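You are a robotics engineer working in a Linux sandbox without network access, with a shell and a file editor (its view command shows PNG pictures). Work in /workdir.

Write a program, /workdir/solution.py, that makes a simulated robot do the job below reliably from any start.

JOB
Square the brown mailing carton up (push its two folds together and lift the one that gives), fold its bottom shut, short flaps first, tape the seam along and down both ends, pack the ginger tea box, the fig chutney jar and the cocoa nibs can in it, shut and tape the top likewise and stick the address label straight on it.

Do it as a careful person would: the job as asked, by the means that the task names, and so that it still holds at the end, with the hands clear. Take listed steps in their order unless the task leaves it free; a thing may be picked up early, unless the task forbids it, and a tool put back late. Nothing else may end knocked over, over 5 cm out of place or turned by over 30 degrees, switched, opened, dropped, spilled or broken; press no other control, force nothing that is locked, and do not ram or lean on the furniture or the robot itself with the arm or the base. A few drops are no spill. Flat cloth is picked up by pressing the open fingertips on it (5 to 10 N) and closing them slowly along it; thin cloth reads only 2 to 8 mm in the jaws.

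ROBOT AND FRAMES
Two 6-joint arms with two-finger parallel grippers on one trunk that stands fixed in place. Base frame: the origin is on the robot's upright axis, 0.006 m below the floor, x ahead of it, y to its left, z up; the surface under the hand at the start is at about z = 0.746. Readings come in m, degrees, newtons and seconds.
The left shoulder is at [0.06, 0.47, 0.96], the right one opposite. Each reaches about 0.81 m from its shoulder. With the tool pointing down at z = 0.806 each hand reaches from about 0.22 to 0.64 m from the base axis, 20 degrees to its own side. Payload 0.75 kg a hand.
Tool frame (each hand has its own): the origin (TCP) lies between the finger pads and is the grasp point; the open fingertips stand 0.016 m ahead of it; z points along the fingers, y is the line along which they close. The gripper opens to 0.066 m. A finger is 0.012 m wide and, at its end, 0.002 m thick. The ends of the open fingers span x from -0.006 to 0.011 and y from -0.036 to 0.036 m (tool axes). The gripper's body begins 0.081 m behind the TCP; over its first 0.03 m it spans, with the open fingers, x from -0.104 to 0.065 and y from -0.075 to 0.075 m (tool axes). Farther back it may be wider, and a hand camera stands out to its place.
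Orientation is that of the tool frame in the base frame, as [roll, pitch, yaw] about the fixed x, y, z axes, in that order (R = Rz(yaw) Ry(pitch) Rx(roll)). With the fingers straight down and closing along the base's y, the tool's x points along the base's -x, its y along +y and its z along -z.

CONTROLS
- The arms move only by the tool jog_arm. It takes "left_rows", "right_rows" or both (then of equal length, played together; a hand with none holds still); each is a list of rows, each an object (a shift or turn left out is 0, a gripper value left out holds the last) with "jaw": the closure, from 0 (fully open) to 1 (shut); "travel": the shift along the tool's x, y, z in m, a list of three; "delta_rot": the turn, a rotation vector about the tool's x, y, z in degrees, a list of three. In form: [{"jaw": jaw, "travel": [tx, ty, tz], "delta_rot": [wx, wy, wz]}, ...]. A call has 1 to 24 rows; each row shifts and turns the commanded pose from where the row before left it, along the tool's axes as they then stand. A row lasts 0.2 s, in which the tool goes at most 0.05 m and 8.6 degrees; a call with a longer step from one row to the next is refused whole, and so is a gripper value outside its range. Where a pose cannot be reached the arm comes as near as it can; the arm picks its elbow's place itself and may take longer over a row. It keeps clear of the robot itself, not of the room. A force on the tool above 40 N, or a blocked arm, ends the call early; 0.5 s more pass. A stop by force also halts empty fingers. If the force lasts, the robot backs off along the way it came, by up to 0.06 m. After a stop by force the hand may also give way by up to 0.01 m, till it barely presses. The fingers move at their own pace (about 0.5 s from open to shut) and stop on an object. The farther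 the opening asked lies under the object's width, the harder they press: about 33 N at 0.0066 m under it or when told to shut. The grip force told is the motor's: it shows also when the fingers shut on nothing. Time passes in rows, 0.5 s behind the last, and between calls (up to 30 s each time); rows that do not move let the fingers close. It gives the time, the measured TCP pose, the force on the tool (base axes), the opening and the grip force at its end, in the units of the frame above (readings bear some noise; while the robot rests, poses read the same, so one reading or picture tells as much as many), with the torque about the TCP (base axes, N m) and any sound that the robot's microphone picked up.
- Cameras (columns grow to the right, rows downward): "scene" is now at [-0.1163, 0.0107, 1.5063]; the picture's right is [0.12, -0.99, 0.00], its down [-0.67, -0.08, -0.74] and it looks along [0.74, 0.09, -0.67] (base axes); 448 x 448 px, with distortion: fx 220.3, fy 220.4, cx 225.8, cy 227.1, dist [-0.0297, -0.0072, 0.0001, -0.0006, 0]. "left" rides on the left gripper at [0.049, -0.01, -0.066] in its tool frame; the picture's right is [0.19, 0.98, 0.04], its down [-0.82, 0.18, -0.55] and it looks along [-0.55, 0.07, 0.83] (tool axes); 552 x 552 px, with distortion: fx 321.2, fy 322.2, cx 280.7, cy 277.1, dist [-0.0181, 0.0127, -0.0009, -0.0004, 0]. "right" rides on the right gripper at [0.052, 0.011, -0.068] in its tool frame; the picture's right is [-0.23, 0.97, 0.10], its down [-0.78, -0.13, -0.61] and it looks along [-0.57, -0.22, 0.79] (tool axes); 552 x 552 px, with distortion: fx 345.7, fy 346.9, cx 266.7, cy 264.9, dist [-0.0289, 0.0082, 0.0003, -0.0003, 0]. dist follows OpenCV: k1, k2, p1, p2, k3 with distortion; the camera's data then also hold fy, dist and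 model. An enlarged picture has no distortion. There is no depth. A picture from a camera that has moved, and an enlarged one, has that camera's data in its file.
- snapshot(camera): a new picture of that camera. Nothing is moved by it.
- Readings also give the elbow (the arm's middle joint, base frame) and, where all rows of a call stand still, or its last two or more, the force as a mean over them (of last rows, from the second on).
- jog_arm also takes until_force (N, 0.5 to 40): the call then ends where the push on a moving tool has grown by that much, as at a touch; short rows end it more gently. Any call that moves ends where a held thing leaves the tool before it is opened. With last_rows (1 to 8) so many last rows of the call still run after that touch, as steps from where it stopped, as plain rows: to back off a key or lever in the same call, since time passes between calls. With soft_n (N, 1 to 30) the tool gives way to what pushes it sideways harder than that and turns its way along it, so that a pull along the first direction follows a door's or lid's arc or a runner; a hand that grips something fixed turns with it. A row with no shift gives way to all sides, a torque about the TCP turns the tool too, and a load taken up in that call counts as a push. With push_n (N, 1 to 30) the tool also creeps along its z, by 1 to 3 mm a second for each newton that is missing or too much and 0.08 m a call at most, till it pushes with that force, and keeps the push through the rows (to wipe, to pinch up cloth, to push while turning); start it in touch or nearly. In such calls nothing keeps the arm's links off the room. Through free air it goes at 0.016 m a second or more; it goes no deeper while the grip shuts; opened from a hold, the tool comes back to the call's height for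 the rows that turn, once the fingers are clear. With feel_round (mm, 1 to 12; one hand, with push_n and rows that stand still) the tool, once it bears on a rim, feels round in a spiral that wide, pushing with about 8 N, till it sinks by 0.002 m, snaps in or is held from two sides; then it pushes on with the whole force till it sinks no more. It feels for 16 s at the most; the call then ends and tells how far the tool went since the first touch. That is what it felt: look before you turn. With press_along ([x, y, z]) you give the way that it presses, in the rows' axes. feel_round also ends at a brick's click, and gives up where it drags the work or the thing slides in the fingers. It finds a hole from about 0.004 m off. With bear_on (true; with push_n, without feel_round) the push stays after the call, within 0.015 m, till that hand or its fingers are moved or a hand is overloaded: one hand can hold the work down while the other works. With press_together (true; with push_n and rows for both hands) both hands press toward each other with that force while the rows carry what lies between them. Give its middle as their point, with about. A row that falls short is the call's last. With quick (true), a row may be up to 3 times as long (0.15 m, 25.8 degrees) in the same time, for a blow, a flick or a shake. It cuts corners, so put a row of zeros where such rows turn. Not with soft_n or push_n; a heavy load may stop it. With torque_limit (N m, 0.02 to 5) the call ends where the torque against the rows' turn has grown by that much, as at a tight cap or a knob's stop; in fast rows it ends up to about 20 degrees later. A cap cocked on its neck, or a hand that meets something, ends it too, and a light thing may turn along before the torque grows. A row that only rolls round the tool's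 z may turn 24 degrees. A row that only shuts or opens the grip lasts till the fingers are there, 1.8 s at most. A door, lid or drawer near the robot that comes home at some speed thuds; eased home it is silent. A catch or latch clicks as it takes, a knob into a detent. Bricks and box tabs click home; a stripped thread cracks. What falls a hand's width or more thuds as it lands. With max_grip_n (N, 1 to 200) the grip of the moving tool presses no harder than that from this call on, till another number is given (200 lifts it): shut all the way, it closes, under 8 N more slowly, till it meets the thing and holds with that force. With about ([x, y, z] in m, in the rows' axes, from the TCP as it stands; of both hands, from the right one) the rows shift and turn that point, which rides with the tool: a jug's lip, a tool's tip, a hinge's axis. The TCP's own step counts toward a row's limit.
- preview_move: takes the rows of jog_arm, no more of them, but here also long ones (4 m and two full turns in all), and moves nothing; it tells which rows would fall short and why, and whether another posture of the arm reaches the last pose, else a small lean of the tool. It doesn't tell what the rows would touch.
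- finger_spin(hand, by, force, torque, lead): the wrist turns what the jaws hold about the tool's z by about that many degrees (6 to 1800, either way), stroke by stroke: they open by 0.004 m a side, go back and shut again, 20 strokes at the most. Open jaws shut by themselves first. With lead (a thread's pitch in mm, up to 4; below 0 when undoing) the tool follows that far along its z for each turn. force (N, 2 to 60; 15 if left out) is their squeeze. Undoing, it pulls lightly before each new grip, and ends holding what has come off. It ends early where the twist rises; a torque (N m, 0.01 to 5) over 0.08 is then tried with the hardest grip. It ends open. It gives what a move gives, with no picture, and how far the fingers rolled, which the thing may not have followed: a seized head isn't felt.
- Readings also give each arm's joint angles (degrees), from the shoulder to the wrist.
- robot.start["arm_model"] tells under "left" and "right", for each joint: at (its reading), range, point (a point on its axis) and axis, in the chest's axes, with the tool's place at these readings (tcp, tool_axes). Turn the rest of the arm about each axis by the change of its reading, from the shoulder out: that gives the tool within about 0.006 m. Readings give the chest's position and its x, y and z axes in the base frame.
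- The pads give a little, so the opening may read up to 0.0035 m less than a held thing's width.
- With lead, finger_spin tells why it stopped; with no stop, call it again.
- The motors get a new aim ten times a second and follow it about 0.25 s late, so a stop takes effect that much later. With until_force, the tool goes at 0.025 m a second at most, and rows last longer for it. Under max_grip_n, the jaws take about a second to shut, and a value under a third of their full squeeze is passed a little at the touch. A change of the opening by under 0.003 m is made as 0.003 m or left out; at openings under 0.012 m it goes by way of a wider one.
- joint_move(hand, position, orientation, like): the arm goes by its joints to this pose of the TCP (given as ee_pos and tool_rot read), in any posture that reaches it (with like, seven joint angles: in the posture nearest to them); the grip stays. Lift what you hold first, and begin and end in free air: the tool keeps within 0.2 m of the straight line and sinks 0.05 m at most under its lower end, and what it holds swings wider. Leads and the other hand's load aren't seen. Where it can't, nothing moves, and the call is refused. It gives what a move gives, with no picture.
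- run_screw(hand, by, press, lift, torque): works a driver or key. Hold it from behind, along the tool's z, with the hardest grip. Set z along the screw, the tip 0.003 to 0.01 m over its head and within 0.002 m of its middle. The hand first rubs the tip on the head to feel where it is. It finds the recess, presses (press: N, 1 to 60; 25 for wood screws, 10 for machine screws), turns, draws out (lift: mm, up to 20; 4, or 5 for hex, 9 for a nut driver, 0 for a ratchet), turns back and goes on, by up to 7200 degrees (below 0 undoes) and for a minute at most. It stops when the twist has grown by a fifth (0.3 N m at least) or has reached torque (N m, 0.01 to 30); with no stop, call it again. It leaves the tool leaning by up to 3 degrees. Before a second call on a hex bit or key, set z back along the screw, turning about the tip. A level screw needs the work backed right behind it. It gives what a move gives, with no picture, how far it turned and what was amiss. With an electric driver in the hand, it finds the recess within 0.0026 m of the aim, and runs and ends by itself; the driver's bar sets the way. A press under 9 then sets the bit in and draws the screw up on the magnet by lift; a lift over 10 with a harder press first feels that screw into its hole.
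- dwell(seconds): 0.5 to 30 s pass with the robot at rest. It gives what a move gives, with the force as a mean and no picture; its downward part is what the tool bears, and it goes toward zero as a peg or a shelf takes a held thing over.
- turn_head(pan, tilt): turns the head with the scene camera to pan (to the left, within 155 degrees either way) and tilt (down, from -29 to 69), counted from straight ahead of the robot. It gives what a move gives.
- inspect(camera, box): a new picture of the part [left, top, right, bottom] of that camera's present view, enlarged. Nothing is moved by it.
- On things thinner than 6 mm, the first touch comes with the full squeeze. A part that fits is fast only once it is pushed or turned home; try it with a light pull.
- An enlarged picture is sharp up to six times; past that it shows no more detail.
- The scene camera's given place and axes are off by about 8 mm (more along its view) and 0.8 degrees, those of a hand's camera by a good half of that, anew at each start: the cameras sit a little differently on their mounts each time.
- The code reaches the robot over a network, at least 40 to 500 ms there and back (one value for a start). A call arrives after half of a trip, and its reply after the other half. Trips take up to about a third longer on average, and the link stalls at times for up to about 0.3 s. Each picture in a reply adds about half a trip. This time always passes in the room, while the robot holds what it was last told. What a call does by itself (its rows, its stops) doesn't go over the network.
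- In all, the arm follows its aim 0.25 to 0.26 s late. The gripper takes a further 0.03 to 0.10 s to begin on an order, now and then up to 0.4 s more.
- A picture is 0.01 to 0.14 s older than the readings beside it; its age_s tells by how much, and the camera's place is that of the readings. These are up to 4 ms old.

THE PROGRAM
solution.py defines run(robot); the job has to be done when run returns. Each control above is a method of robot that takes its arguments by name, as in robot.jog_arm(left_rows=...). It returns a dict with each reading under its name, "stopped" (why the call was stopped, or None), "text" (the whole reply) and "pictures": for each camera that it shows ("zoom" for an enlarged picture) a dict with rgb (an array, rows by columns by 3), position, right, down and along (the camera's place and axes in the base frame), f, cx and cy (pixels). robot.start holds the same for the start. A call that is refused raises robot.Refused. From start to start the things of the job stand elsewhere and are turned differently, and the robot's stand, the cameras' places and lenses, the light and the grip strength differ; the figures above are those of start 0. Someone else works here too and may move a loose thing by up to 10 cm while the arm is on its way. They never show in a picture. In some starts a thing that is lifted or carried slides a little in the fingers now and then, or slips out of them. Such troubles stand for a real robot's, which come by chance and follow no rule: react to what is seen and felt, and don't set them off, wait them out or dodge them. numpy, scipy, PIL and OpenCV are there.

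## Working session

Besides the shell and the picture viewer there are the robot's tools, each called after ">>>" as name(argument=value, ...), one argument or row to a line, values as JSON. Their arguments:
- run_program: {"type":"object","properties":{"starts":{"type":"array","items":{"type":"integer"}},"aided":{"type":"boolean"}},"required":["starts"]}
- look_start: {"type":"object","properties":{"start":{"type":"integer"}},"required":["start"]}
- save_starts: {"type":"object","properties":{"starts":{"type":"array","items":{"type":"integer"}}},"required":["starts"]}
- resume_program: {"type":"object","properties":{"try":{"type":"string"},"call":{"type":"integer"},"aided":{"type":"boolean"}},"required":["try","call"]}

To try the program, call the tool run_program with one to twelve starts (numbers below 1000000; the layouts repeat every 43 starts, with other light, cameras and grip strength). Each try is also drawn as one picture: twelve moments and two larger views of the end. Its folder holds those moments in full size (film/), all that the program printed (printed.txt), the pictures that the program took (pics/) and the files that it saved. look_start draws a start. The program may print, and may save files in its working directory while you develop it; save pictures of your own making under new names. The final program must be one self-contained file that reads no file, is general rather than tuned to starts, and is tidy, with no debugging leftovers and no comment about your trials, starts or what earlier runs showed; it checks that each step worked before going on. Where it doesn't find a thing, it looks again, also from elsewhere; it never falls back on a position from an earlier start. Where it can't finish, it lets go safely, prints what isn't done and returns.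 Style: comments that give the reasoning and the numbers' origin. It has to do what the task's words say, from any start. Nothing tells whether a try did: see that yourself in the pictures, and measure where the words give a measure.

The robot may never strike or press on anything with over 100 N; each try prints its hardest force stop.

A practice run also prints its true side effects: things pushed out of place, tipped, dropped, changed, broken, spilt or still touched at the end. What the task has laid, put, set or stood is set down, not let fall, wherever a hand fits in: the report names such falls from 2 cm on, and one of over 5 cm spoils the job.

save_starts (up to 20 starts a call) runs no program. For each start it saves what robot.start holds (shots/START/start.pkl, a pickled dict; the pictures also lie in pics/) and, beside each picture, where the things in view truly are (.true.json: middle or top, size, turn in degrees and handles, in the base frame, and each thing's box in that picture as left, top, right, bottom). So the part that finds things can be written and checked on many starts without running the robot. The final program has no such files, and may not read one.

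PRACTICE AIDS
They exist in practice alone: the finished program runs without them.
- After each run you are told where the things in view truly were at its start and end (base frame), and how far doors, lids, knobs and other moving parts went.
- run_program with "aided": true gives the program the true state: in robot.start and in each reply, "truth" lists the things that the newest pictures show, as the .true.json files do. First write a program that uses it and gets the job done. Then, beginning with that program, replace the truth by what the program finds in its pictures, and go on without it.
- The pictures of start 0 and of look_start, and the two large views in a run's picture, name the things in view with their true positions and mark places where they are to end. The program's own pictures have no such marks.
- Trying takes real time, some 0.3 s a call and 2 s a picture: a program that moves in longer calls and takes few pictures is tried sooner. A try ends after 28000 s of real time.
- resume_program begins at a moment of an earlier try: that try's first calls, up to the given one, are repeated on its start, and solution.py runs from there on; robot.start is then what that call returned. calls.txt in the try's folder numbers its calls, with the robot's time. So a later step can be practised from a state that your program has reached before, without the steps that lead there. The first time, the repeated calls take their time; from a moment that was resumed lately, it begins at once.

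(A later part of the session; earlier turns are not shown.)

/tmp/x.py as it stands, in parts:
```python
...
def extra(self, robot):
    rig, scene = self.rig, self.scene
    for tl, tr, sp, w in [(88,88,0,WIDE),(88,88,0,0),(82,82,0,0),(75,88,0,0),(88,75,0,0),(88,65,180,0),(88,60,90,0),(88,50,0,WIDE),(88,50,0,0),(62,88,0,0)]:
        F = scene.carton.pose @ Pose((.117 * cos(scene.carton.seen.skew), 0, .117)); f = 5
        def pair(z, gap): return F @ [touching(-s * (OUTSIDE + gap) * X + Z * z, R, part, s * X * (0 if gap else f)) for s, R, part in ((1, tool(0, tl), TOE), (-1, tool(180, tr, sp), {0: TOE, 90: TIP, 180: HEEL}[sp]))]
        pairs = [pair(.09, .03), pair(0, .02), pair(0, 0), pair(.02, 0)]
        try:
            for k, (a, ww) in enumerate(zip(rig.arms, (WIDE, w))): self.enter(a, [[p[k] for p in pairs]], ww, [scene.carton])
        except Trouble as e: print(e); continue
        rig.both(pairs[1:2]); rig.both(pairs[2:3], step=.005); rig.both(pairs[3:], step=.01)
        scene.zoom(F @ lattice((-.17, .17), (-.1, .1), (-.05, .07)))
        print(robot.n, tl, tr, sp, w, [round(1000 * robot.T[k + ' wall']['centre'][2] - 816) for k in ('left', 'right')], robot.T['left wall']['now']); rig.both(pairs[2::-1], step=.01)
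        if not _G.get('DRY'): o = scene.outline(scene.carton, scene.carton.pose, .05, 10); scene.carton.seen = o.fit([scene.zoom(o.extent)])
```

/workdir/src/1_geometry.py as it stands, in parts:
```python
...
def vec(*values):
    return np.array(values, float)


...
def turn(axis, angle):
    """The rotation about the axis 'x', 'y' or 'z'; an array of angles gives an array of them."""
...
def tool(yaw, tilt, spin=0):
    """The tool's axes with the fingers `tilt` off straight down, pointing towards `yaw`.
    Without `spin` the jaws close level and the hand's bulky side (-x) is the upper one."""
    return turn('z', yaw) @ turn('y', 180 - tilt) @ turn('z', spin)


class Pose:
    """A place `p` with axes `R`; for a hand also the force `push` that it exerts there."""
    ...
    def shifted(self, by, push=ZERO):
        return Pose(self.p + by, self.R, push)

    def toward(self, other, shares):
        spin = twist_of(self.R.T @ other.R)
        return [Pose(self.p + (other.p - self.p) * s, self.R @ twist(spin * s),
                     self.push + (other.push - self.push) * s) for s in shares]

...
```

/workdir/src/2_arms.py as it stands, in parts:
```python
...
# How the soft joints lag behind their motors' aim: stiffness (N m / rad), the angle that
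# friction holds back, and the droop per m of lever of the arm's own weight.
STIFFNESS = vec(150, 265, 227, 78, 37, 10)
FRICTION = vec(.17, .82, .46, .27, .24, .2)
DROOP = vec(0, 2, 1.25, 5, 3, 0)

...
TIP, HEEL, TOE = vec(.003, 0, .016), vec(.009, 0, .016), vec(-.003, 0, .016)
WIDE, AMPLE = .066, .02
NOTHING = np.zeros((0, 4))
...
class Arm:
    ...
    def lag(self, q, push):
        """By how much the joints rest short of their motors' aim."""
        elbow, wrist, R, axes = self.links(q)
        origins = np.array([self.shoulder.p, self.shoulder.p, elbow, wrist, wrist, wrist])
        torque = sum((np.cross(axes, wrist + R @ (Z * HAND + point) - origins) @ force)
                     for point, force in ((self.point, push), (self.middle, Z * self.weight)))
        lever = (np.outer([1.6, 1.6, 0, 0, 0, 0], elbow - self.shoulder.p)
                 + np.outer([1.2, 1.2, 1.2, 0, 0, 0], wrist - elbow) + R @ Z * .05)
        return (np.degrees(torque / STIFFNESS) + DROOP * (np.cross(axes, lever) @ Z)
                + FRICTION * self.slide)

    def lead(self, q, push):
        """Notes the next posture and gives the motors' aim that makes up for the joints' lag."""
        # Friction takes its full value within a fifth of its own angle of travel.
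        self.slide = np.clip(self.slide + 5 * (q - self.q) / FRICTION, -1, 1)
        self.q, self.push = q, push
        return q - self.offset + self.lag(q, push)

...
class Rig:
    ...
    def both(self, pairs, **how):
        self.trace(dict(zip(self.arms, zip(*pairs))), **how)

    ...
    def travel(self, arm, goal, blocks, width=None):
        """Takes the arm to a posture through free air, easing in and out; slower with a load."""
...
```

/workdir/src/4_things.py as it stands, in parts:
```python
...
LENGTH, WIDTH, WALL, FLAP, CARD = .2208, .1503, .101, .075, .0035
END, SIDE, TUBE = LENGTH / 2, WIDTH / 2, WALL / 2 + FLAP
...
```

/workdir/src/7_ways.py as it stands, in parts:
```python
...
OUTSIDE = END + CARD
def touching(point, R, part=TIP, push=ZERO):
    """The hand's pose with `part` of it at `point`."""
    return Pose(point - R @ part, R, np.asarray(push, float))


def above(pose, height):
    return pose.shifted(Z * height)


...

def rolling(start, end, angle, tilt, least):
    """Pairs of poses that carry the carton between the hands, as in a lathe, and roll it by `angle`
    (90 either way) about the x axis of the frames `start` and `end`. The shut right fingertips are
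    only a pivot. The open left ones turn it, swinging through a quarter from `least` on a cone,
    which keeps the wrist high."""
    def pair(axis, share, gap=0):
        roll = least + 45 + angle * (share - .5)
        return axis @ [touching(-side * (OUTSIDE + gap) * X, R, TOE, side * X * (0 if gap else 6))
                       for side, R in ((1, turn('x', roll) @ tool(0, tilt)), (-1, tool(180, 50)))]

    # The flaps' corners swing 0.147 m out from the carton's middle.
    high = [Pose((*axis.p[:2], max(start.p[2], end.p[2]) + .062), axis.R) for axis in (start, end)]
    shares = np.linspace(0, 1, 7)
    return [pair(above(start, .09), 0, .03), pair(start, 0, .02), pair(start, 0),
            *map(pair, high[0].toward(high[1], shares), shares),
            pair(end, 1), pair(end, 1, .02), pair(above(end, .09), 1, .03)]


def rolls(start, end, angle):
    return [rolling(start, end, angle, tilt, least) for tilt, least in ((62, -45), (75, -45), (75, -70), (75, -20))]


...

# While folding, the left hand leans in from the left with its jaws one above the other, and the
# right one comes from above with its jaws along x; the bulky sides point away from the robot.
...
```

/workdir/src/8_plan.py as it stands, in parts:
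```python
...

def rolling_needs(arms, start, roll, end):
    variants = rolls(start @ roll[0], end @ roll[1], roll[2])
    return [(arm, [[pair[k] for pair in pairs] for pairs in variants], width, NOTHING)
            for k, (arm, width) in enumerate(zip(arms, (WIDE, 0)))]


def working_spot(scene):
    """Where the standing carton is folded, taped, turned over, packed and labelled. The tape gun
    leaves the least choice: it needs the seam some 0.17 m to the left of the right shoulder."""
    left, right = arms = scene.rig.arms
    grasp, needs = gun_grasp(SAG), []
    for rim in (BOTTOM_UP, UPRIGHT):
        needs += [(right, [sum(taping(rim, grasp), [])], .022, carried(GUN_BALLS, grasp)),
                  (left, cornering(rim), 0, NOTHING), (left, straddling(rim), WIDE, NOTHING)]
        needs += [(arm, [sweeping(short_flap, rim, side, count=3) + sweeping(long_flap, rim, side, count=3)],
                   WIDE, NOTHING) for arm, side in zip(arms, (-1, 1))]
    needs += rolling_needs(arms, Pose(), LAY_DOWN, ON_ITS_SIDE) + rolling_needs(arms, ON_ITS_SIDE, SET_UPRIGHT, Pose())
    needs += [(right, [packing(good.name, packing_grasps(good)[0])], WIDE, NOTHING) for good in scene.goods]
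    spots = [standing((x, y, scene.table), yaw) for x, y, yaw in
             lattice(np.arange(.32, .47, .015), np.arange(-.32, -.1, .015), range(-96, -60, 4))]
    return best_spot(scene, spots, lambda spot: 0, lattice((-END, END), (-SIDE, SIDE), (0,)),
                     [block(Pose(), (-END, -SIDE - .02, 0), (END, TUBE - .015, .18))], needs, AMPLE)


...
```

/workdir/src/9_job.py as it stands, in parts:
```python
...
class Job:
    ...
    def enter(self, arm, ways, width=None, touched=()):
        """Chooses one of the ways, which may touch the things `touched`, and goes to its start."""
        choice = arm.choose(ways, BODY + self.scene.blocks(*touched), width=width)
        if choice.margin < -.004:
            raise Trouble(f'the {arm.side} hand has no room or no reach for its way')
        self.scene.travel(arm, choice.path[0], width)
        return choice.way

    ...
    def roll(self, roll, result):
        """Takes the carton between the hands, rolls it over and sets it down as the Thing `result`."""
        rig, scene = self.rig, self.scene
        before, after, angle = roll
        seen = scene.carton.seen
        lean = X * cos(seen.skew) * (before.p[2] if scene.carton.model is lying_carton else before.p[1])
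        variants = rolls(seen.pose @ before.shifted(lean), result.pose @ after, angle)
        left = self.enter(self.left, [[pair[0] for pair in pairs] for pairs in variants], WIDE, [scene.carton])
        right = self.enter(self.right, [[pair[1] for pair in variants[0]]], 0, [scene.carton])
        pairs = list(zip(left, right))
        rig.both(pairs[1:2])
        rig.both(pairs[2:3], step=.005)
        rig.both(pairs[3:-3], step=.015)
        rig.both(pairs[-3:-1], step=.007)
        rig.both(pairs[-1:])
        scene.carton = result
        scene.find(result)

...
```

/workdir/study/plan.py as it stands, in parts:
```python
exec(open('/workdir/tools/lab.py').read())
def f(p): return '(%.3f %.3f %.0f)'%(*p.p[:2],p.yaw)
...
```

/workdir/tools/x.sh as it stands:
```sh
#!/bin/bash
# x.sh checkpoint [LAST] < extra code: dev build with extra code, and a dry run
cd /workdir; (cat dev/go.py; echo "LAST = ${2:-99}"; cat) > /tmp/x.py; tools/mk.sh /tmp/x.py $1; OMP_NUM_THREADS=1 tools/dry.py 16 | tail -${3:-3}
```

```bash
cd /workdir && cat > /tmp/p.py <<'P'
import sys; sys.path.insert(0,'/workdir/tools'); from ed import *
sub("""FRICTION = vec(.17, .82, .46, .27, .24, .2)
""","""FRICTION = vec(.19, .25, .46, .24, .26, .2)
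""")
sub("""# friction holds back, and the droop per m of lever of the arm's own weight.""","""# friction holds back, and per m of lever of the arm's own weight, the droop and further friction.""")
sub("DROOP = vec(0, 2, 1.25, 5, 3, 0)","DROOP, DRAG = vec(0, 2, 1.25, 5, 3, 0), vec(0, 1.4, 0, 0, 0, 0)")
sub("""        return (np.degrees(torque / STIFFNESS) + DROOP * (np.cross(axes, lever) @ Z)
                + FRICTION * self.slide)""","""        lever = np.cross(axes, lever) @ Z
        return np.degrees(torque / STIFFNESS) + DROOP * lever + (FRICTION + DRAG * abs(lever)) * self.slide""")
sub("""        # Friction takes its full value within a fifth of its own angle of travel.
        self.slide = np.clip(self.slide + 5 * (q - self.q) / FRICTION, -1, 1)""","""        # Friction takes its full value within a tenth of a degree.
        self.slide = np.clip(self.slide + 10 * (q - self.q), -1, 1)""")
cut("def rolling(","# While folding, the left","""def rolling(start, end, angle):
    \"\"\"Each hand's ways to carry the carton between them, as in a lathe, and roll it by `angle`
    about the x axis of the frames `start` and `end`. The shut right fingertips are only a pivot;
    the open left ones turn it. Fingertips slide on the walls when over 15 degrees off square.\"\"\"
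    def way(side, R, turning):
        def hand(axis, share, gap=0, load=0):
            return axis @ touching(side * (OUTSIDE + gap) * X, turn('x', turning * (share - .5)) @ R, TOE,
                                   (0 if gap else -side * CLASP, 0, load))

        return [hand(above(start, .09), 0, .03), hand(start, 0, .02), hand(start, 0),
                *[hand(axis, share, load=1.5) for axis, share in zip(high[0].toward(high[1], shares), shares)],
                hand(end, 1), hand(end, 1, .02), hand(above(end, .09), 1, .03)]

    # The flaps' corners swing 0.147 m out from the carton's middle.
    high = [Pose((*axis.p[:2], max(start.p[2], end.p[2]) + .055), axis.R) for axis in (start, end)]
    shares = np.linspace(0, 1, 7)
    return [[way(-1, turn('x', middle) @ tool(0, 80), angle) for middle in (0, -25, 25, -45, 45)],
            [way(1, turn('x', middle) @ tool(180, 78), 0) for middle in (0, -30, 30)]]


# The push between the hands, and where the axis of each roll passes through the carton before and
# after it: from lying onto its top flaps, from there onto its side again, and on onto its bottom.
CLASP = 8
HIGH_AXIS, FAR_AXIS = Pose((0, 0, SIDE + .028)), Pose((0, .026, TUBE))
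STAND_UP, LAY_DOWN = (HIGH_AXIS, FAR_AXIS, -90), (FAR_AXIS, HIGH_AXIS, 90)
SET_UPRIGHT = Pose((0, .018, SIDE + .002)), Pose((0, 0, WALL / 2 + .021)), 90
ON_ITS_SIDE = Pose((0, -.025, 0))

""")
cut("def rolling_needs(","def working_spot","""def rolling_needs(arms, start, roll, end):
    return [*zip(arms, rolling(start @ roll[0], end @ roll[1], roll[2]), (WIDE, 0), (NOTHING, NOTHING))]


""")
cut("        variants = rolls(seen.pose","        rig.both(pairs[1:2])","""        ways = rolling(seen.pose @ before.shifted(lean), result.pose @ after, angle)
        pairs = [*zip(*[self.enter(*choice, [scene.carton]) for choice in zip(rig.arms, ways, (WIDE, 0))])]
""")
P
python3 /tmp/p.py; tools/x.sh runs/056_start16/ck03_105.pkl 99 60 </dev/null | grep -v "enter.* 0.0[12]"; cat study/plan.py study/plan2.py
```

```text
== 3 stand_up n=105 t=0
== 4 fold n=113 t=24
== 5 take_gun n=126 t=70
== 6 start_tape n=130 t=82
== 7 end_tape n=141 t=124
== 8 lay_gun n=148 t=153
== 9 lay_down n=155 t=181
== 10 set_upright n=164 t=210
  164 enter left 0.008 #3 [ -53.   40.  104.   38.  -61. -111.]
  165 enter right 0.009 #0 [ -14.   32.  109.   60.   97. -147.]
== 11 pack n=171 t=230
== 12 pack n=194 t=303
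== 13 pack n=217 t=379
== 14 fold n=238 t=446
== 15 take_gun n=251 t=492
== 16 start_tape n=255 t=504
== 17 end_tape n=266 t=544
== 18 lay_gun n=273 t=573
== dry 16: 173 calls, 0 pics, sim 591 s, cpu 6 s
exec(open('/workdir/tools/lab.py').read())
def f(p): return '(%.3f %.3f %.0f)'%(*p.p[:2],p.yaw)
for st in sys.argv[1:] or ALL:
    sc=loads(open(f'/tmp/scene{st}.pkl','rb').read()); o=f'{st:>3} {f(sc.carton.pose)}'
    for fn in(opening_spot,working_spot):
        t=time.time()
        try: b=fn(sc); o+=f' | {f(b.pose)} {b.margin:.3f} {[g.name[:3] for g in sc.goods+[sc.gun] if in_way(g,b.balls)]}'
        except Trouble as e: o+=' | none'
        o+=' %.0fs'%(time.time()-t)
    print(o,flush=True)
exec(open('/workdir/tools/lab.py').read())
G=best_spot.__globals__
def explain(scene,spot,foot,shapes,needs,lim=.012):
    fixed=scene.blocks(scene.carton,*scene.goods); wt=scene.blocks(scene.carton,scene.gun,*scene.goods); body=points_in(shapes); P=spot@body
    print(' (%.3f %.3f %.0f) table %.3f fixed %.3f body %.3f'%(*spot.p[:2],spot.yaw,scene.on_table(spot@foot),distance_to(fixed,P).min(),distance_to(BODY,P[body[:,2]>.02]).min(initial=1)))
    for i,(arm,ways,w,load) in enumerate(needs):
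        B=BODY+(wt if len(load) else fixed); c=arm.choose(spot@ways,B,width=w,load=load)
        if c.margin<lim: print('    ',i,arm.side,'%.3f'%c.margin,why(arm,c.way,B,width=w,load=load),{t.name:round(float(arm.clearance(c.path,t.blocks(),width=w,load=load).min()),3) for t in(scene.gun,scene.feeder,scene.leaflet) if arm.clearance(c.path,t.blocks(),width=w,load=load).min()<lim})
def test(st,fn,spots):
    sc=loads(open(f'/tmp/scene{st}.pkl','rb').read()); print(st)
    G['best_spot']=lambda scene,s,cost,foot,shapes,needs:[explain(scene,standing((x,y,sc.table),yaw),foot,shapes,needs) for x,y,yaw in spots]+[print(len(s),'spots')]
    try: fn(sc)
    except AttributeError: pass
if __name__=='__main__':
    for st in(43,89,90,97): test(st,working_spot,[(.38,-.185,-72),(.38,-.215,-76),(.41,-.215,-76),(.38,-.25,-84)])
    test(97,opening_spot,[(.40,-.18,-76),(.38,-.15,-83)])
```

>>> resume_program(
  try="056_start16",
  call=105,
  aided=true,
)

```text
start 16: the program ran to its end; ended at 839 s after 171 calls; force stops 0; side effects: parcel back top is still touched; parcel front top is still touched; parcel gun is still touched; picture: runs/064_start16/film.png
truly, at the start (base frame, m): brown mailing carton middle [0.44, -0.133, 0.739], turned -101.0 degrees; ginger tea box middle [0.271, 0.129, 0.766], turned -34.0 degrees; brown mailing carton inside top [0.396, -0.124, 0.815], turned -101.0 degrees; fig chutney jar middle [0.41, 0.119, 0.77], turned -80.0 degrees; cocoa nibs can middle [0.339, 0.207, 0.77], turned -114.0 degrees; address label middle [0.537, 0.135, 0.812], turned -70.0 degrees; brown mailing carton front bottom flap middle [0.352, -0.116, 0.739], turned to 0.0 degrees (shut 90.0, open 0.0); brown mailing carton back bottom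 flap middle [0.324, -0.263, 0.748], turned to 0.0 degrees (shut 90.0, open 0.0); brown mailing carton back wall middle [0.412, -0.28, 0.748], turned to 178.0 degrees (shut 90.0, open 0.0); brown mailing carton left bottom flap middle [0.363, -0.082, 0.745], turned to 0.0 degrees (shut 90.0, open 0.0); brown mailing carton left wall middle [0.446, -0.098, 0.745], turned to 2.0 degrees (shut 90.0, open 0.0); brown mailing carton front top flap middle [0.527, -0.149, 0.739], turned to 0.0 degrees (shut 90.0, open 0.0); brown mailing carton back top flap middle [0.499, -0.296, 0.748], turned to 0.0 degrees (shut 90.0, open 0.0); brown mailing carton left top flap middle [0.53, -0.114, 0.745], turned to 0.0 degrees (shut 90.0, open 0.0); label feeder middle [0.561, 0.144, 0.774], turned -70.0 degrees; carton leaflet middle [0.695, -0.222, 0.87], turned -92.0 degrees
truly, at the end (base frame, m): brown mailing carton middle [0.433, -0.191, 0.789], turned -75.0 degrees; address label middle [0.537, 0.135, 0.812], turned -70.0 degrees; brown mailing carton left top flap middle [0.34, -0.139, 0.836], turned to 89.7 degrees (shut 90.0, open 0.0); red tape gun middle [0.486, -0.478, 0.957], turned -53.0 degrees; brown mailing carton left wall middle [0.33, -0.103, 0.789], turned to 89.8 degrees (shut 90.0, open 0.0); brown mailing carton front top flap middle [0.396, -0.201, 0.84], turned to 90.0 degrees (shut 90.0, open 0.0); brown mailing carton back top flap middle [0.321, -0.221, 0.84], turned to 90.0 degrees (shut 90.0, open 0.0); brown mailing carton left bottom flap middle [0.34, -0.139, 0.742], turned to 89.7 degrees (shut 90.0, open 0.0); brown mailing carton back wall middle [0.284, -0.23, 0.789], turned to 90.2 degrees (shut 90.0, open 0.0); brown mailing carton front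 bottom flap middle [0.396, -0.201, 0.739], turned to 90.0 degrees (shut 90.0, open 0.0); brown mailing carton back bottom flap middle [0.321, -0.221, 0.739], turned to 90.0 degrees (shut 90.0, open 0.0); carton leaflet middle [0.695, -0.222, 0.87], turned -92.0 degrees; label feeder middle [0.561, 0.144, 0.774], turned -70.0 degrees
truly, parts that move: brown mailing carton front bottom flap turns from 90 (shut) to 0 (open) degrees: 0 at the start, 0 to 90.6 on the way, 90 at the end; brown mailing carton back bottom flap turns from 90 (shut) to 0 (open) degrees: 0 at the start, 0 to 90.3 on the way, 90 at the end; brown mailing carton back wall turns from 90 (shut) to 0 (open) degrees: 178 at the start, 89.3 to 178 on the way, 90.2 at the end; brown mailing carton left bottom flap turns from 90 (shut) to 0 (open) degrees: 0 at the start, 0 to 95.8 on the way, 89.7 at the end; brown mailing carton left wall turns from 90 (shut) to 0 (open) degrees: 2 at the start, 2 to 90.7 on the way, 89.8 at the end; brown mailing carton front top flap turns from 90 (shut) to 0 (open) degrees: 0 at the start, 0 to 90 on the way, 90 at the end; brown mailing carton back top flap turns from 90 (shut) to 0 (open) degrees: 0 at the start, 0 to 90.3 on the way, 90 at the end; brown mailing carton left top flap turns from 90 (shut) to 0 (open) degrees: 0 at the start, 0 to 90 on the way, 89.7 at the end
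[ 3. -1.] 0 [0.058, 0.058, 0.067]
  215 enter right 0.020 #0 [  63.   37.   69.   15.   85. -128.]
  218 look cocoa nibs can(hand) q0.88 (0.236 -0.019 -172) moved [-1. -0.] width=0.0619 height=0.0633 err [ 2. -1.] 0 [0.058, 0.058, 0.067]
  221 enter right 0.020 #0 [ 40.  -2. 107.   4.  58. -10.]
  228 look carton q0.86 (0.357 -0.215 -76) moved [-0.  0.] rim=0.101 skew=91.8 left=-1.41 right=-2.37 near=1.27 far=-3.53
        true tilt 90 yaw -76.0 mid [ 0.358 -0.215  0.789] front [0.432, -0.196, 0.789] bbf=90 btf=1 bw=90 fbf=90 ftf=1 lbf=90 ltf=-0 lw=90 rtf=0 rw=90
== 13 pack n=228 t=685
  229 enter left 0.020 #4 [-58.   4. 118.   0.  57. 107.]
  232 look fig chutney jar(hand) q0.88 (0.237 0.182 75) moved [ 1. -1.] width=0.0529 height=0.0646 err [ 3. -1.] -0 [0.052, 0.052, 0.066]
  240 look fig chutney jar(hand) q0.89 (0.239 -0.042 7) moved [-1. -2.] width=0.0527 height=0.0665 err [ 3. -1.] -0 [0.052, 0.052, 0.066]
  242 enter right 0.019 #7 [  63.   40.   65.   10.   95. -155.]
  245 look fig chutney jar(hand) q0.87 (0.240 -0.042 7) moved [ 0. -0.] width=0.0528 height=0.0659 err [ 4. -1.] -0 [0.052, 0.052, 0.066]
  248 enter right 0.020 #0 [  36.   17.   82.   13.   99. -144.]
  253 look carton q0.85 (0.357 -0.215 -76) moved [ 1. -0.] rim=0.101 skew=91.7 left=-1.55 right=-1.57 near=1.2 far=-3.01
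        true tilt 90 yaw -76.0 mid [ 0.358 -0.215  0.789] front [0.432, -0.196, 0.789] bbf=90 btf=1 bw=90 fbf=90 ftf=1 lbf=90 ltf=-0 lw=90 rtf=0 rw=90
== 14 fold n=253 t=762
  253 enter left 0.020 #0 [-57.  27.  94. -48.  19. -30.]
  254 enter right 0.020 #0 [25. 10. 97.  0. 72. 11.]
  267 look carton q0.85 (0.359 -0.212 -76) moved [2. 3.] rim=0.101 skew=90.8 near=49.5 far=46.6
        true tilt 90 yaw -75.0 mid [ 0.358 -0.211  0.789] front [0.433, -0.191, 0.789] bbf=90 btf=50 bw=90 ftf=46 lbf=90 ltf=87 lw=90 rbf=90 rtf=87 rw=90
== 15 take_gun n=267 t=809
  267 enter right 0.020 #0 [ -9.  -0. 140. -46.  20.  70.]
  269 look tape gun(hand) q0.86 (0.433 -0.579 -37) moved [-0. -1.]  err [-0.  1.] 1 
== 16 start_tape n=272 t=823
  272 enter left 0.020 #1 [ -57.   40.   68.  116.  -33. -102.]
  274 enter right 0.020 #0 [ 31. -28. 134. 127. -29.  45.]
   TXT 275 right hand out of reach, approached as far as the arm can: row 22 (row 22: the arm can't take that pose from this posture; short by 0.005 m and 2.0 degrees)
TROUBLE a move was out of reach [('start_tape', 1582), ('e', 1705), ('enter', 1396), ('travel', 946), ('travel', 452), ('_logged_play', 1660), ('play', 380)]
```

```bash
cd /workdir && export OMP_NUM_THREADS=1; (python3 study/plan.py 16 2 43 44 89 90 91 & python3 study/plan.py 92 93 51 9 96 97 55; wait)
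```

```text
 92 (0.377 -0.268 -116) | (0.332 -0.238 -90) 0.013 ['gin', 'fig'] 1s | (0.365 -0.185 -72) 0.009 ['gin', 'fig'] 3s
 16 (0.442 -0.133 -101) | (0.412 -0.103 -83) 0.013 ['gin', 'fig'] 2s | (0.365 -0.215 -76) 0.018 ['gin'] 3s
 93 (0.355 -0.227 -99) | (0.370 -0.197 -90) 0.013 ['gin', 'coc', 'fig'] 2s | (0.350 -0.230 -76) 0.015 ['gin', 'fig'] 3s
  2 (0.311 -0.290 -89) | (0.341 -0.215 -83) 0.013 ['gin', 'coc', 'fig'] 1s | (0.320 -0.230 -84) 0.010 ['gin', 'coc', 'fig'] 3s
 51 (0.431 -0.285 -87) | (0.356 -0.195 -90) 0.013 ['gin', 'fig'] 2s | (0.365 -0.200 -72) 0.013 ['gin'] 2s
 43 (0.483 -0.116 -112) | (0.363 -0.071 -97) 0.013 ['gin', 'fig'] 3s | (0.395 -0.200 -72) 0.008 ['gin', 'tap'] 2s
  9 (0.481 -0.202 -89) | (0.391 -0.202 -90) 0.013 ['gin', 'fig'] 2s | (0.365 -0.215 -76) 0.019 ['gin', 'coc', 'fig'] 2s
 44 (0.408 -0.270 -90) | (0.378 -0.195 -76) 0.013 ['gin', 'fig', 'tap'] 1s | (0.335 -0.230 -80) 0.011 ['gin', 'fig'] 3s
 96 (0.461 -0.215 -102) | (0.386 -0.140 -76) 0.013 ['gin', 'coc', 'fig'] 2s | (0.365 -0.215 -76) 0.018 ['gin', 'fig'] 3s
 89 (0.405 -0.128 -84) | (0.345 -0.023 -90) 0.013 ['gin', 'coc', 'fig', 'tap'] 2s | (0.365 -0.215 -76) 0.017 ['gin', 'tap'] 4s
 97 (0.439 -0.245 -73) | (0.364 -0.230 -76) 0.013 ['fig', 'tap'] 1s | (0.380 -0.215 -72) 0.010 ['gin', 'coc', 'fig'] 4s
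 90 (0.483 -0.216 -104) | (0.468 -0.126 -83) 0.013 ['gin', 'fig'] 2s | (0.395 -0.185 -72) 0.010 ['gin'] 2s
 55 (0.369 -0.316 -117) | (0.324 -0.241 -90) 0.012 ['gin', 'fig'] 1s | (0.380 -0.185 -72) 0.017 ['gin', 'coc', 'fig'] 3s
 91 (0.366 -0.338 -85) | (0.351 -0.233 -83) 0.013 ['gin', 'coc', 'fig', 'tap'] 1s | (0.365 -0.185 -72) 0.010 ['gin', 'coc', 'fig'] 3s
```

```bash
cd /workdir && ls && wc -l src/*.py dev/*.py && cat src/1_geometry.py src/2_arms.py
```

```text
__pycache__
dev
old
pics
runs
shots
solution.py
src
start0
study
tools
  138 src/1_geometry.py
  314 src/2_arms.py
  167 src/3_pictures.py
  163 src/4_things.py
  118 src/5_calibration.py
  141 src/6_scene.py
  193 src/7_ways.py
  131 src/8_plan.py
  244 src/9_job.py
   30 dev/collect.py
   54 dev/dev.py
   53 dev/go.py
   13 dev/sv.py
 1759 total
"""Squares up a flat mailing carton, shuts and tapes its bottom, packs three goods, shuts and
tapes its top and labels it.

Lengths are in m, angles in degrees and forces in N, in the base frame unless said otherwise.
Sizes of the robot come from its description and arm model; sizes of the carton, the tape gun
and the label feeder are those of the articles, measured in calibrated pictures.

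From top to bottom: geometry, the arms, pictures, finding things, calibration, the hands' poses
for each step, choosing where to work, and the job.
"""
import functools
import itertools
from types import SimpleNamespace

import cv2
import numpy as np
from scipy.spatial.transform import Rotation


class Trouble(Exception):
    """A step cannot be done, or did not work."""


# ---------------------------------------------------------------------------------- geometry

X, Y, Z = np.eye(3)
ZERO = np.zeros(3)
norm = np.linalg.norm
ramp = np.interp


def vec(*values):
    return np.array(values, float)


def unit(v):
    return v / (norm(v, axis=-1, keepdims=True) + 1e-12)


def sin(angle):
    return np.sin(np.radians(angle))


def cos(angle):
    return np.cos(np.radians(angle))


def atan2(y, x):
    return np.degrees(np.arctan2(y, x))


def wrapped(angle, period=360):
    return (angle + period / 2) % period - period / 2


def heading(yaw):
    return np.stack([cos(yaw), sin(yaw), 0 * cos(yaw)], -1)


def turn(axis, angle):
    """The rotation about the axis 'x', 'y' or 'z'; an array of angles gives an array of them."""
    k = 'xyz'.index(axis)
    i, j = (k + 1) % 3, (k + 2) % 3
    R = np.zeros(np.shape(angle) + (3, 3))
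    R[..., k, k] = 1
    R[..., i, i] = R[..., j, j] = cos(angle)
    R[..., j, i] = sin(angle)
    R[..., i, j] = -R[..., j, i]
    return R


def twist(vector):
    return cv2.Rodrigues(np.radians(vector))[0]


def twist_of(R):
    return Rotation.from_matrix(R).as_rotvec(degrees=True)


def tool(yaw, tilt, spin=0):
    """The tool's axes with the fingers `tilt` off straight down, pointing towards `yaw`.
    Without `spin` the jaws close level and the hand's bulky side (-x) is the upper one."""
    return turn('z', yaw) @ turn('y', 180 - tilt) @ turn('z', spin)


class Pose:
    """A place `p` with axes `R`; for a hand also the force `push` that it exerts there."""

    def __init__(self, p=ZERO, R=np.eye(3), push=ZERO):
        self.p, self.R, self.push = np.asarray(p, float), R, push

    def __matmul__(self, other):
        """Carries a pose, a list of them or points from this frame into its parent."""
        if isinstance(other, Pose):
            return Pose(self.p + self.R @ other.p, self.R @ other.R, self.R @ other.push)
        if isinstance(other, list):
            return [self @ item for item in other]
        return self.p + other @ self.R.T

    def inverse(self):
        return Pose(-self.R.T @ self.p, self.R.T)

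    def shifted(self, by, push=ZERO):
        return Pose(self.p + by, self.R, push)

    def toward(self, other, shares):
        spin = twist_of(self.R.T @ other.R)
        return [Pose(self.p + (other.p - self.p) * s, self.R @ twist(spin * s),
                     self.push + (other.push - self.push) * s) for s in shares]

    @property
    def yaw(self):
        return atan2(self.R[1, 0], self.R[0, 0])


def standing(p, yaw):
    return Pose(p, turn('z', yaw))


def block(frame, low, high):
    """An obstacle between two corners given in `frame`: (pose of its middle, half sizes)."""
    return frame @ Pose(np.add(low, high) / 2), np.subtract(high, low) / 2


def distance_to(blocks, points):
    """How far each point is from the nearest block; negative inside one."""
    least = np.full(points.shape[:-1], 1.0)
    for pose, half in blocks:
        out = np.abs((points - pose.p) @ pose.R) - half
        outside = np.sqrt((np.maximum(out, 0) ** 2).sum(-1))
        least = np.minimum(least, outside + np.minimum(out.max(-1), 0))
    return least


def lattice(*axes):
    return np.array(list(itertools.product(*axes)), float)


# -------------------------------------------------------------------------------------- arms

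# The chain of the arm model: the upper arm is cranked, and the three wrist axes meet in a point.
UPPER_ARM, CRANK, FOREARM, HAND = .3058, 11.24, .3, .1998
JOINT_LOW = vec(-175, -104, 2, -175, -105, -175)
JOINT_HIGH = vec(175, 70, 160, 175, 126, 175)
# How the soft joints lag behind their motors' aim: stiffness (N m / rad), the angle that
# friction holds back, and per m of lever of the arm's own weight, the droop and further friction.
STIFFNESS = vec(150, 265, 227, 78, 37, 10)
FRICTION = vec(.19, .25, .46, .24, .26, .2)
DROOP, DRAG = vec(0, 2, 1.25, 5, 3, 0), vec(0, 1.4, 0, 0, 0, 0)

# The fingers end in an edge along the tool's x: its middle, and its corners on the hand's slim
# and bulky sides.
TIP, HEEL, TOE = vec(.003, 0, .016), vec(.009, 0, .016), vec(-.003, 0, .016)
WIDE, AMPLE = .066, .02
NOTHING = np.zeros((0, 4))
# The hand as balls (x, y, z, radius): the rail, the camera, the housing on the bulky side with
# its bracket, the motor. Then one finger, with y counted outwards from its pad.
HAND_BALLS = np.array([(.002, y, -.086, .027) for y in (-.055, -.028, 0, .028, .055)] + [
    (.052, 0, -.08, .022), (-.09, 0, -.118, .035), (-.045, 0, -.12, .025),
    (0, 0, -.125, .036), (0, 0, -.165, .04), (0, 0, -.2, .045)])
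FINGER_BALLS = np.array([(.003, .002, .011, .005), (.003, .005, -.004, .01),
                         (.003, .009, -.025, .016), (.002, .01, -.052, .026)])
# The robot's own plate, and the foot of each arm on it.
BODY = [block(Pose(), (-.2, -.61, .75), (.182, .61, .835))] + [
    block(Pose((.06, y, .8)), (-half, -half, 0), (half, half, height))
    for y in (.47, -.47) for half, height in ((.075, .12), (.055, .19))]


class Arm:
    """One arm: its kinematics, its bulk and what its motors were last told."""

    def __init__(self, side):
        self.side = side
        sign = 1 if side == 'left' else -1
        self.mirror = vec(-sign, 1, 1, -sign, 1, -sign)
        self.told = Pose((.06, .47 * sign, .96))
        self.shoulder = self.told       # how the arm truly stands, from the calibration
        self.offset = np.zeros(6)       # true angles less the readings, likewise
        self.seat = Pose()              # how its camera sits, likewise
        self.read = np.zeros(6)         # the last readings
        self.motors = np.zeros(6)       # the angles that the motors aim at
        self.q = np.zeros(6)            # the true angles that this is meant to give
        self.slide = np.zeros(6)        # which way each joint last moved, -1 to 1
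        self.push = ZERO
        self.width = WIDE               # the jaws' opening as read
        self.hold()

    def hold(self, balls=NOTHING, weight=0, middle=ZERO, point=TIP):
        """Notes what the hand carries (tool frame) and the point with which it then pushes."""
        self.load, self.weight, self.middle, self.point = balls, weight, middle, point

    def links(self, q):
        """Elbow, wrist, the tool's axes and the six joint axes, for one posture or many."""
        waist = self.shoulder.R @ turn('z', q[..., 0])
        elbow = self.shoulder.p + waist @ turn('y', q[..., 1] + CRANK) @ Z * UPPER_ARM
        fore = waist @ turn('y', q[..., 1] + q[..., 2]) @ turn('z', q[..., 3])
        R = fore @ turn('y', q[..., 4]) @ turn('z', q[..., 5])
        axes = np.stack([waist @ Z, waist @ Y, waist @ Y, fore @ Z, fore @ Y, R @ Z], -2)
        return elbow, elbow + fore @ Z * FOREARM, R, axes

    def pose_at(self, q):
        _, wrist, R, _ = self.links(q)
        return Pose(wrist + R @ Z * HAND, R)

    @property
    def aim(self):
        """Where the hand is meant to be."""
        return self.pose_at(self.q).shifted(ZERO, self.push)

    @property
    def pose(self):
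        """Where the hand is."""
        return self.pose_at(self.read + self.offset)

    def as_told(self, q):
        """The pose that the robot itself takes these angles to give."""
        return self.told @ self.shoulder.inverse() @ self.pose_at(q)

    def camera(self, told, read):
        """Where the hand's camera truly was, from its told place at these readings."""
        return self.pose_at(read + self.offset) @ self.as_told(read).inverse() @ told @ self.seat

    def travel_left(self, q):
        motors = q - self.offset
        return np.minimum(motors - JOINT_LOW, JOINT_HIGH - motors).min(-1)

    def solve(self, poses, bend):
        """The postures along a way, elbow up and with the wrist bent to the side `bend` (1 or -1).
        With them, how far the way keeps from a stretched arm, a joint's end and a straight wrist
        (where two joints whirl), on the scale of a clearance: 2 mm for a degree."""
        R = self.shoulder.R.T @ np.array([pose.R for pose in poses])
        x, y, z = (self.shoulder.inverse() @ np.array([pose.p for pose in poses]) - R[..., 2] * HAND).T
        span = np.sqrt(x * x + y * y + z * z)
        slope, waist = atan2(np.hypot(x, y), z), atan2(y, x)
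        upper, lower = (np.degrees(np.arccos(np.clip((a * a + span * span - b * b) / (2 * a * span), -1, 1)))
                        for a, b in ((UPPER_ARM, FOREARM), (FOREARM, UPPER_ARM)))
        W = turn('y', -slope - lower) @ turn('z', -waist) @ R
        q = np.column_stack([waist, slope - upper - CRANK, upper + lower + CRANK,
                             atan2(bend * W[:, 1, 2], bend * W[:, 0, 2]),
                             bend * atan2(np.hypot(W[:, 0, 2], W[:, 1, 2]), W[:, 2, 2]),
                             atan2(bend * W[:, 2, 1], -bend * W[:, 2, 0])])
        leap = np.abs(np.diff(q, axis=0)).max(initial=0)
        angle = min(self.travel_left(q).min() - 2, np.abs(q[:, 4]).min() - 4, 130 - leap)
        return q, min(.002 * angle, .595 - span.max())

    def balls(self, q, width=None, load=None):
        """Middles and radii of the balls round the load, fingers, hand, forearm and upper arm."""
        elbow, wrist, R, _ = self.links(np.atleast_2d(q))
        finger = FINGER_BALLS + vec(0, (self.width if width is None else width) / 2, 0, 0)
        hand = np.vstack([self.load if load is None else load,
                          finger, finger * vec(1, -1, 1, 1), HAND_BALLS])
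        along = np.linspace(.2, 1, 5)[:, None]
        middles = [wrist[:, None] + (hand[:, :3] + Z * HAND) @ R.transpose(0, 2, 1),
                   wrist[:, None] + (elbow - wrist)[:, None] * along,
                   elbow[:, None] + (self.shoulder.p - elbow)[:, None] * along[:3]]
        return np.concatenate(middles, 1), np.r_[hand[:, 3], np.full(8, .045)]

    def clearance(self, q, blocks, other=None, **bulk):
        """For each posture, the gap to the blocks, to the other arm and to its own links."""
        middles, radii = self.balls(q, **bulk)
        # The last eleven balls are the wrist and the links: four adjoin the hand, and one the foot.
        gap = (distance_to(blocks, middles) - radii)[:, :-1].min(1)
        pairs = [(middles[:, :-11], radii[:-11], middles[:, -7:], radii[-7:] - .01)]
        if other:
            pairs.append((middles, radii, *other.balls(other.q)))
        for a, ra, b, rb in pairs:
            apart = np.sqrt(((a[:, :, None] - b[:, None]) ** 2).sum(-1)) - ra[:, None] - rb
            gap = np.minimum(gap, apart.min((1, 2)))
        return gap

    def choose(self, ways, blocks, other=None, enough=AMPLE, **bulk):
        """Of several ways (lists of poses) the first with enough to spare in reach and room, or else
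        the one with the most: its margin, the way and its postures."""
        best = None
        for way in ways:
            options = [self.solve(way, bend) for bend in (1, -1)]
            for path, margin in sorted(options, key=lambda option: np.abs(option[0][0] - self.q).max()):
                if best is None or margin > best.margin:
                    margin = min(margin, self.clearance(path, blocks, other, **bulk).min(), AMPLE)
                    if best is None or margin > best.margin:
                        best = SimpleNamespace(margin=margin, way=way, path=path)
            if best.margin >= enough:
                break
        return best

    def lag(self, q, push):
        """By how much the joints rest short of their motors' aim."""
        elbow, wrist, R, axes = self.links(q)
        origins = np.array([self.shoulder.p, self.shoulder.p, elbow, wrist, wrist, wrist])
        torque = sum((np.cross(axes, wrist + R @ (Z * HAND + point) - origins) @ force)
                     for point, force in ((self.point, push), (self.middle, Z * self.weight)))
        lever = (np.outer([1.6, 1.6, 0, 0, 0, 0], elbow - self.shoulder.p)
                 + np.outer([1.2, 1.2, 1.2, 0, 0, 0], wrist - elbow) + R @ Z * .05)
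        lever = np.cross(axes, lever) @ Z
        return np.degrees(torque / STIFFNESS) + DROOP * lever + (FRICTION + DRAG * abs(lever)) * self.slide

    def lead(self, q, push):
        """Notes the next posture and gives the motors' aim that makes up for the joints' lag."""
        # Friction takes its full value within a tenth of a degree.
        self.slide = np.clip(self.slide + 10 * (q - self.q), -1, 1)
        self.q, self.push = q, push
        return q - self.offset + self.lag(q, push)

    def row(self, motors):
        """The jog_arm row that takes the commanded pose on to these angles."""
        step = self.pose_at(self.motors).inverse() @ self.pose_at(motors)
        self.motors = motors
        return {'travel': step.p.tolist(), 'delta_rot': twist_of(step.R).tolist()}

    def rows_between(self, a, b):
        """How many rows a step takes, a little under jog_arm's 0.05 m and 8.6 degrees each."""
        step = self.pose_at(a).inverse() @ self.pose_at(b)
        return max(norm(step.p) / .045, norm(twist_of(step.R)) / 7.8, np.abs(b - a).max() / 9)

    def restart(self):
        """After a stop, the robot commands the pose that it has measured."""
        self.motors, self.q = self.read, self.read + self.offset
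        self.slide, self.push = np.zeros(6), ZERO


class Rig:
    """Moves the two arms."""

    def __init__(self, robot):
        self.robot = robot
        self.arms = self.left, self.right = Arm('left'), Arm('right')
        self.sounds = ''
        self.dice = np.random.default_rng(0)
        self.note(robot.start)
        for arm in self.arms:
            arm.restart()

    def other(self, arm):
        return self.right if arm is self.left else self.left

    def note(self, reply):
        for arm in self.arms:
            if arm.side + '_joint angles' in reply:
                arm.read = np.delete(reply[arm.side + '_joint angles'], 2) * arm.mirror
                arm.width = reply[arm.side + '_grip_width']
        self.sounds += ''.join(line for line in reply['text'].splitlines() if 'heard' in line)
        return reply

    def call(self, control, **arguments):
        try:
            return self.note(getattr(self.robot, control)(**arguments))
        except self.robot.Refused as refusal:
            raise Trouble(f'{control} was refused: {refusal}') from None

    def anchor(self, arm):
        """Rows are relative; a joint_move on the spot makes the commanded pose a known one."""
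        arm.restart()
        arm.motors = arm.lead(arm.q, ZERO)
        pose = arm.as_told(arm.motors)
        self.call('joint_move', hand=arm.side, position=pose.p.tolist(),
                  orientation=Rotation.from_matrix(pose.R).as_euler('xyz', degrees=True).tolist(),
                  like=np.insert(arm.motors * arm.mirror, 2, 0).tolist())

    def play(self, paths, width=None, **options):
        """Plays {arm: [(posture, push), ...]} together, an entry a row where the limits allow."""
        rows = {arm: [] for arm in paths}
        for entries in zip(*paths.values()):
            legs = [(arm, arm.motors, arm.lead(*entry)) for arm, entry in zip(paths, entries)]
            parts = 1 + int(max(arm.rows_between(a, b) for arm, a, b in legs))
            for arm, a, b in legs:
                rows[arm] += [arm.row(a + (b - a) * (k + 1) / parts) for k in range(parts)]
        if width is not None:
            for arm in paths:
                rows[arm][0]['jaw'] = float(np.clip(1 - width / WIDE, 0, 1))
        for first in range(0, max(map(len, rows.values())), 24):
            reply = self.call('jog_arm', **options,
                              **{arm.side + '_rows': rows[arm][first:first + 24] for arm in paths})
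            if reply['stopped']:
                for arm in paths:
                    arm.restart()
                raise Trouble(f'a move was stopped: {reply["stopped"]}')
            if 'out of reach' in reply['text']:
                for arm in paths:
                    self.anchor(arm)
                raise Trouble('a move was out of reach')

    def trace(self, ways, step=.02, width=None):
        """Takes {arm: [pose, ...]} along straight lines, in step; `step` is the way per row."""
        lines = {arm: [arm.aim] for arm in ways}
        for poses in zip(*ways.values()):
            legs = [(lines[arm][-1], pose) for arm, pose in zip(ways, poses)]
            # A turn counts like the way of a point 0.15 m out; a push grows by 3 N a row at most.
            count = 1 + int(max(max(norm(b.p - a.p) / step, norm(b.push - a.push) / 3,
                                    norm(twist_of(a.R.T @ b.R)) / min(6, 380 * step))
                                for a, b in legs))
            for arm, (a, b) in zip(ways, legs):
                lines[arm] += a.toward(b, np.arange(1, count + 1) / count)
        paths = {}
        for arm, line in lines.items():
            path, margin = arm.solve(line, np.sign(arm.q[4]))
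            if margin < -.006:
                raise Trouble(f'the {arm.side} arm cannot reach along its way')
            paths[arm] = [(q, pose.push) for q, pose in zip(path, line)][1:]
        self.play(paths, width)

    def go(self, arm, *poses, **how):
        self.trace({arm: poses}, **how)

    def both(self, pairs, **how):
        self.trace(dict(zip(self.arms, zip(*pairs))), **how)

    def jaws(self, arm, width, force=200):
        self.play({arm: [(arm.q, arm.push)]}, width, max_grip_n=force)

    def route(self, arm, goal, blocks):
        """A clear path by the joints: straight, or else by way of one raised posture near each end."""
        def line(a, b):
            return np.linspace(a, b, 2 + int(np.abs((b - a) * vec(2, 2, 2, 1, 1, 1)).max() / 5))

        def gaps(path):
            return arm.clearance(path, blocks, self.other(arm))

        # Keep 2.5 cm off everything; near an end that is closer, no closer than that end.
        ends = np.array([arm.q, goal])
        end_gaps = gaps(ends) - .003

        def clear(a, b):
            path = line(a, b)
            from_ends = np.abs(path[:, None] - ends).max(-1)
            return (gaps(path) > np.minimum(.025, (end_gaps + .0007 * from_ends).min(1))).all()

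        if clear(*ends):
            return list(ends)
        exits = [[end] for end in ends]
        for spread in (6, 12, 20, 30, 45):
            for end, found in zip(ends, exits):
                for _ in range(10):
                    via = end + spread * (self.dice.normal(size=6) * vec(1, .5, .7, 1, 1, 1)
                                          - vec(0, 1, 0, 0, 0, 0))
                    if arm.travel_left(via) > 5 and via[2] > 25 and via[1] > -50 and clear(end, via):
                        found.append(via)
            ways = sorted(([arm.q, a, b, goal] for a, b in itertools.product(*exits)),
                          key=lambda way: norm(np.diff(way, axis=0), axis=1).sum())
            for way in ways[:20] + ways[20::1 + len(ways) // 40]:
                if clear(way[1], way[2]):
                    return way
        raise Trouble(f'the {arm.side} arm finds no clear way')

    def travel(self, arm, goal, blocks, width=None):
        """Takes the arm to a posture through free air, easing in and out; slower with a load."""
        corners = self.route(arm, goal, blocks)
        fine = np.vstack([np.linspace(a, b, 8) for a, b in zip(corners, corners[1:])])
        length = np.cumsum([0] + [arm.rows_between(a, b) for a, b in zip(fine, fine[1:])])
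        time = np.linspace(0, 1, 3 + int(length[-1] * (2.2 if len(arm.load) else 1.4)))[1:]
        done = (time - np.sin(2 * np.pi * time) / 20) * length[-1]
        path = np.column_stack([ramp(done, length, joint) for joint in fine.T])
        self.play({arm: [(q, ZERO) for q in path]}, width)
```

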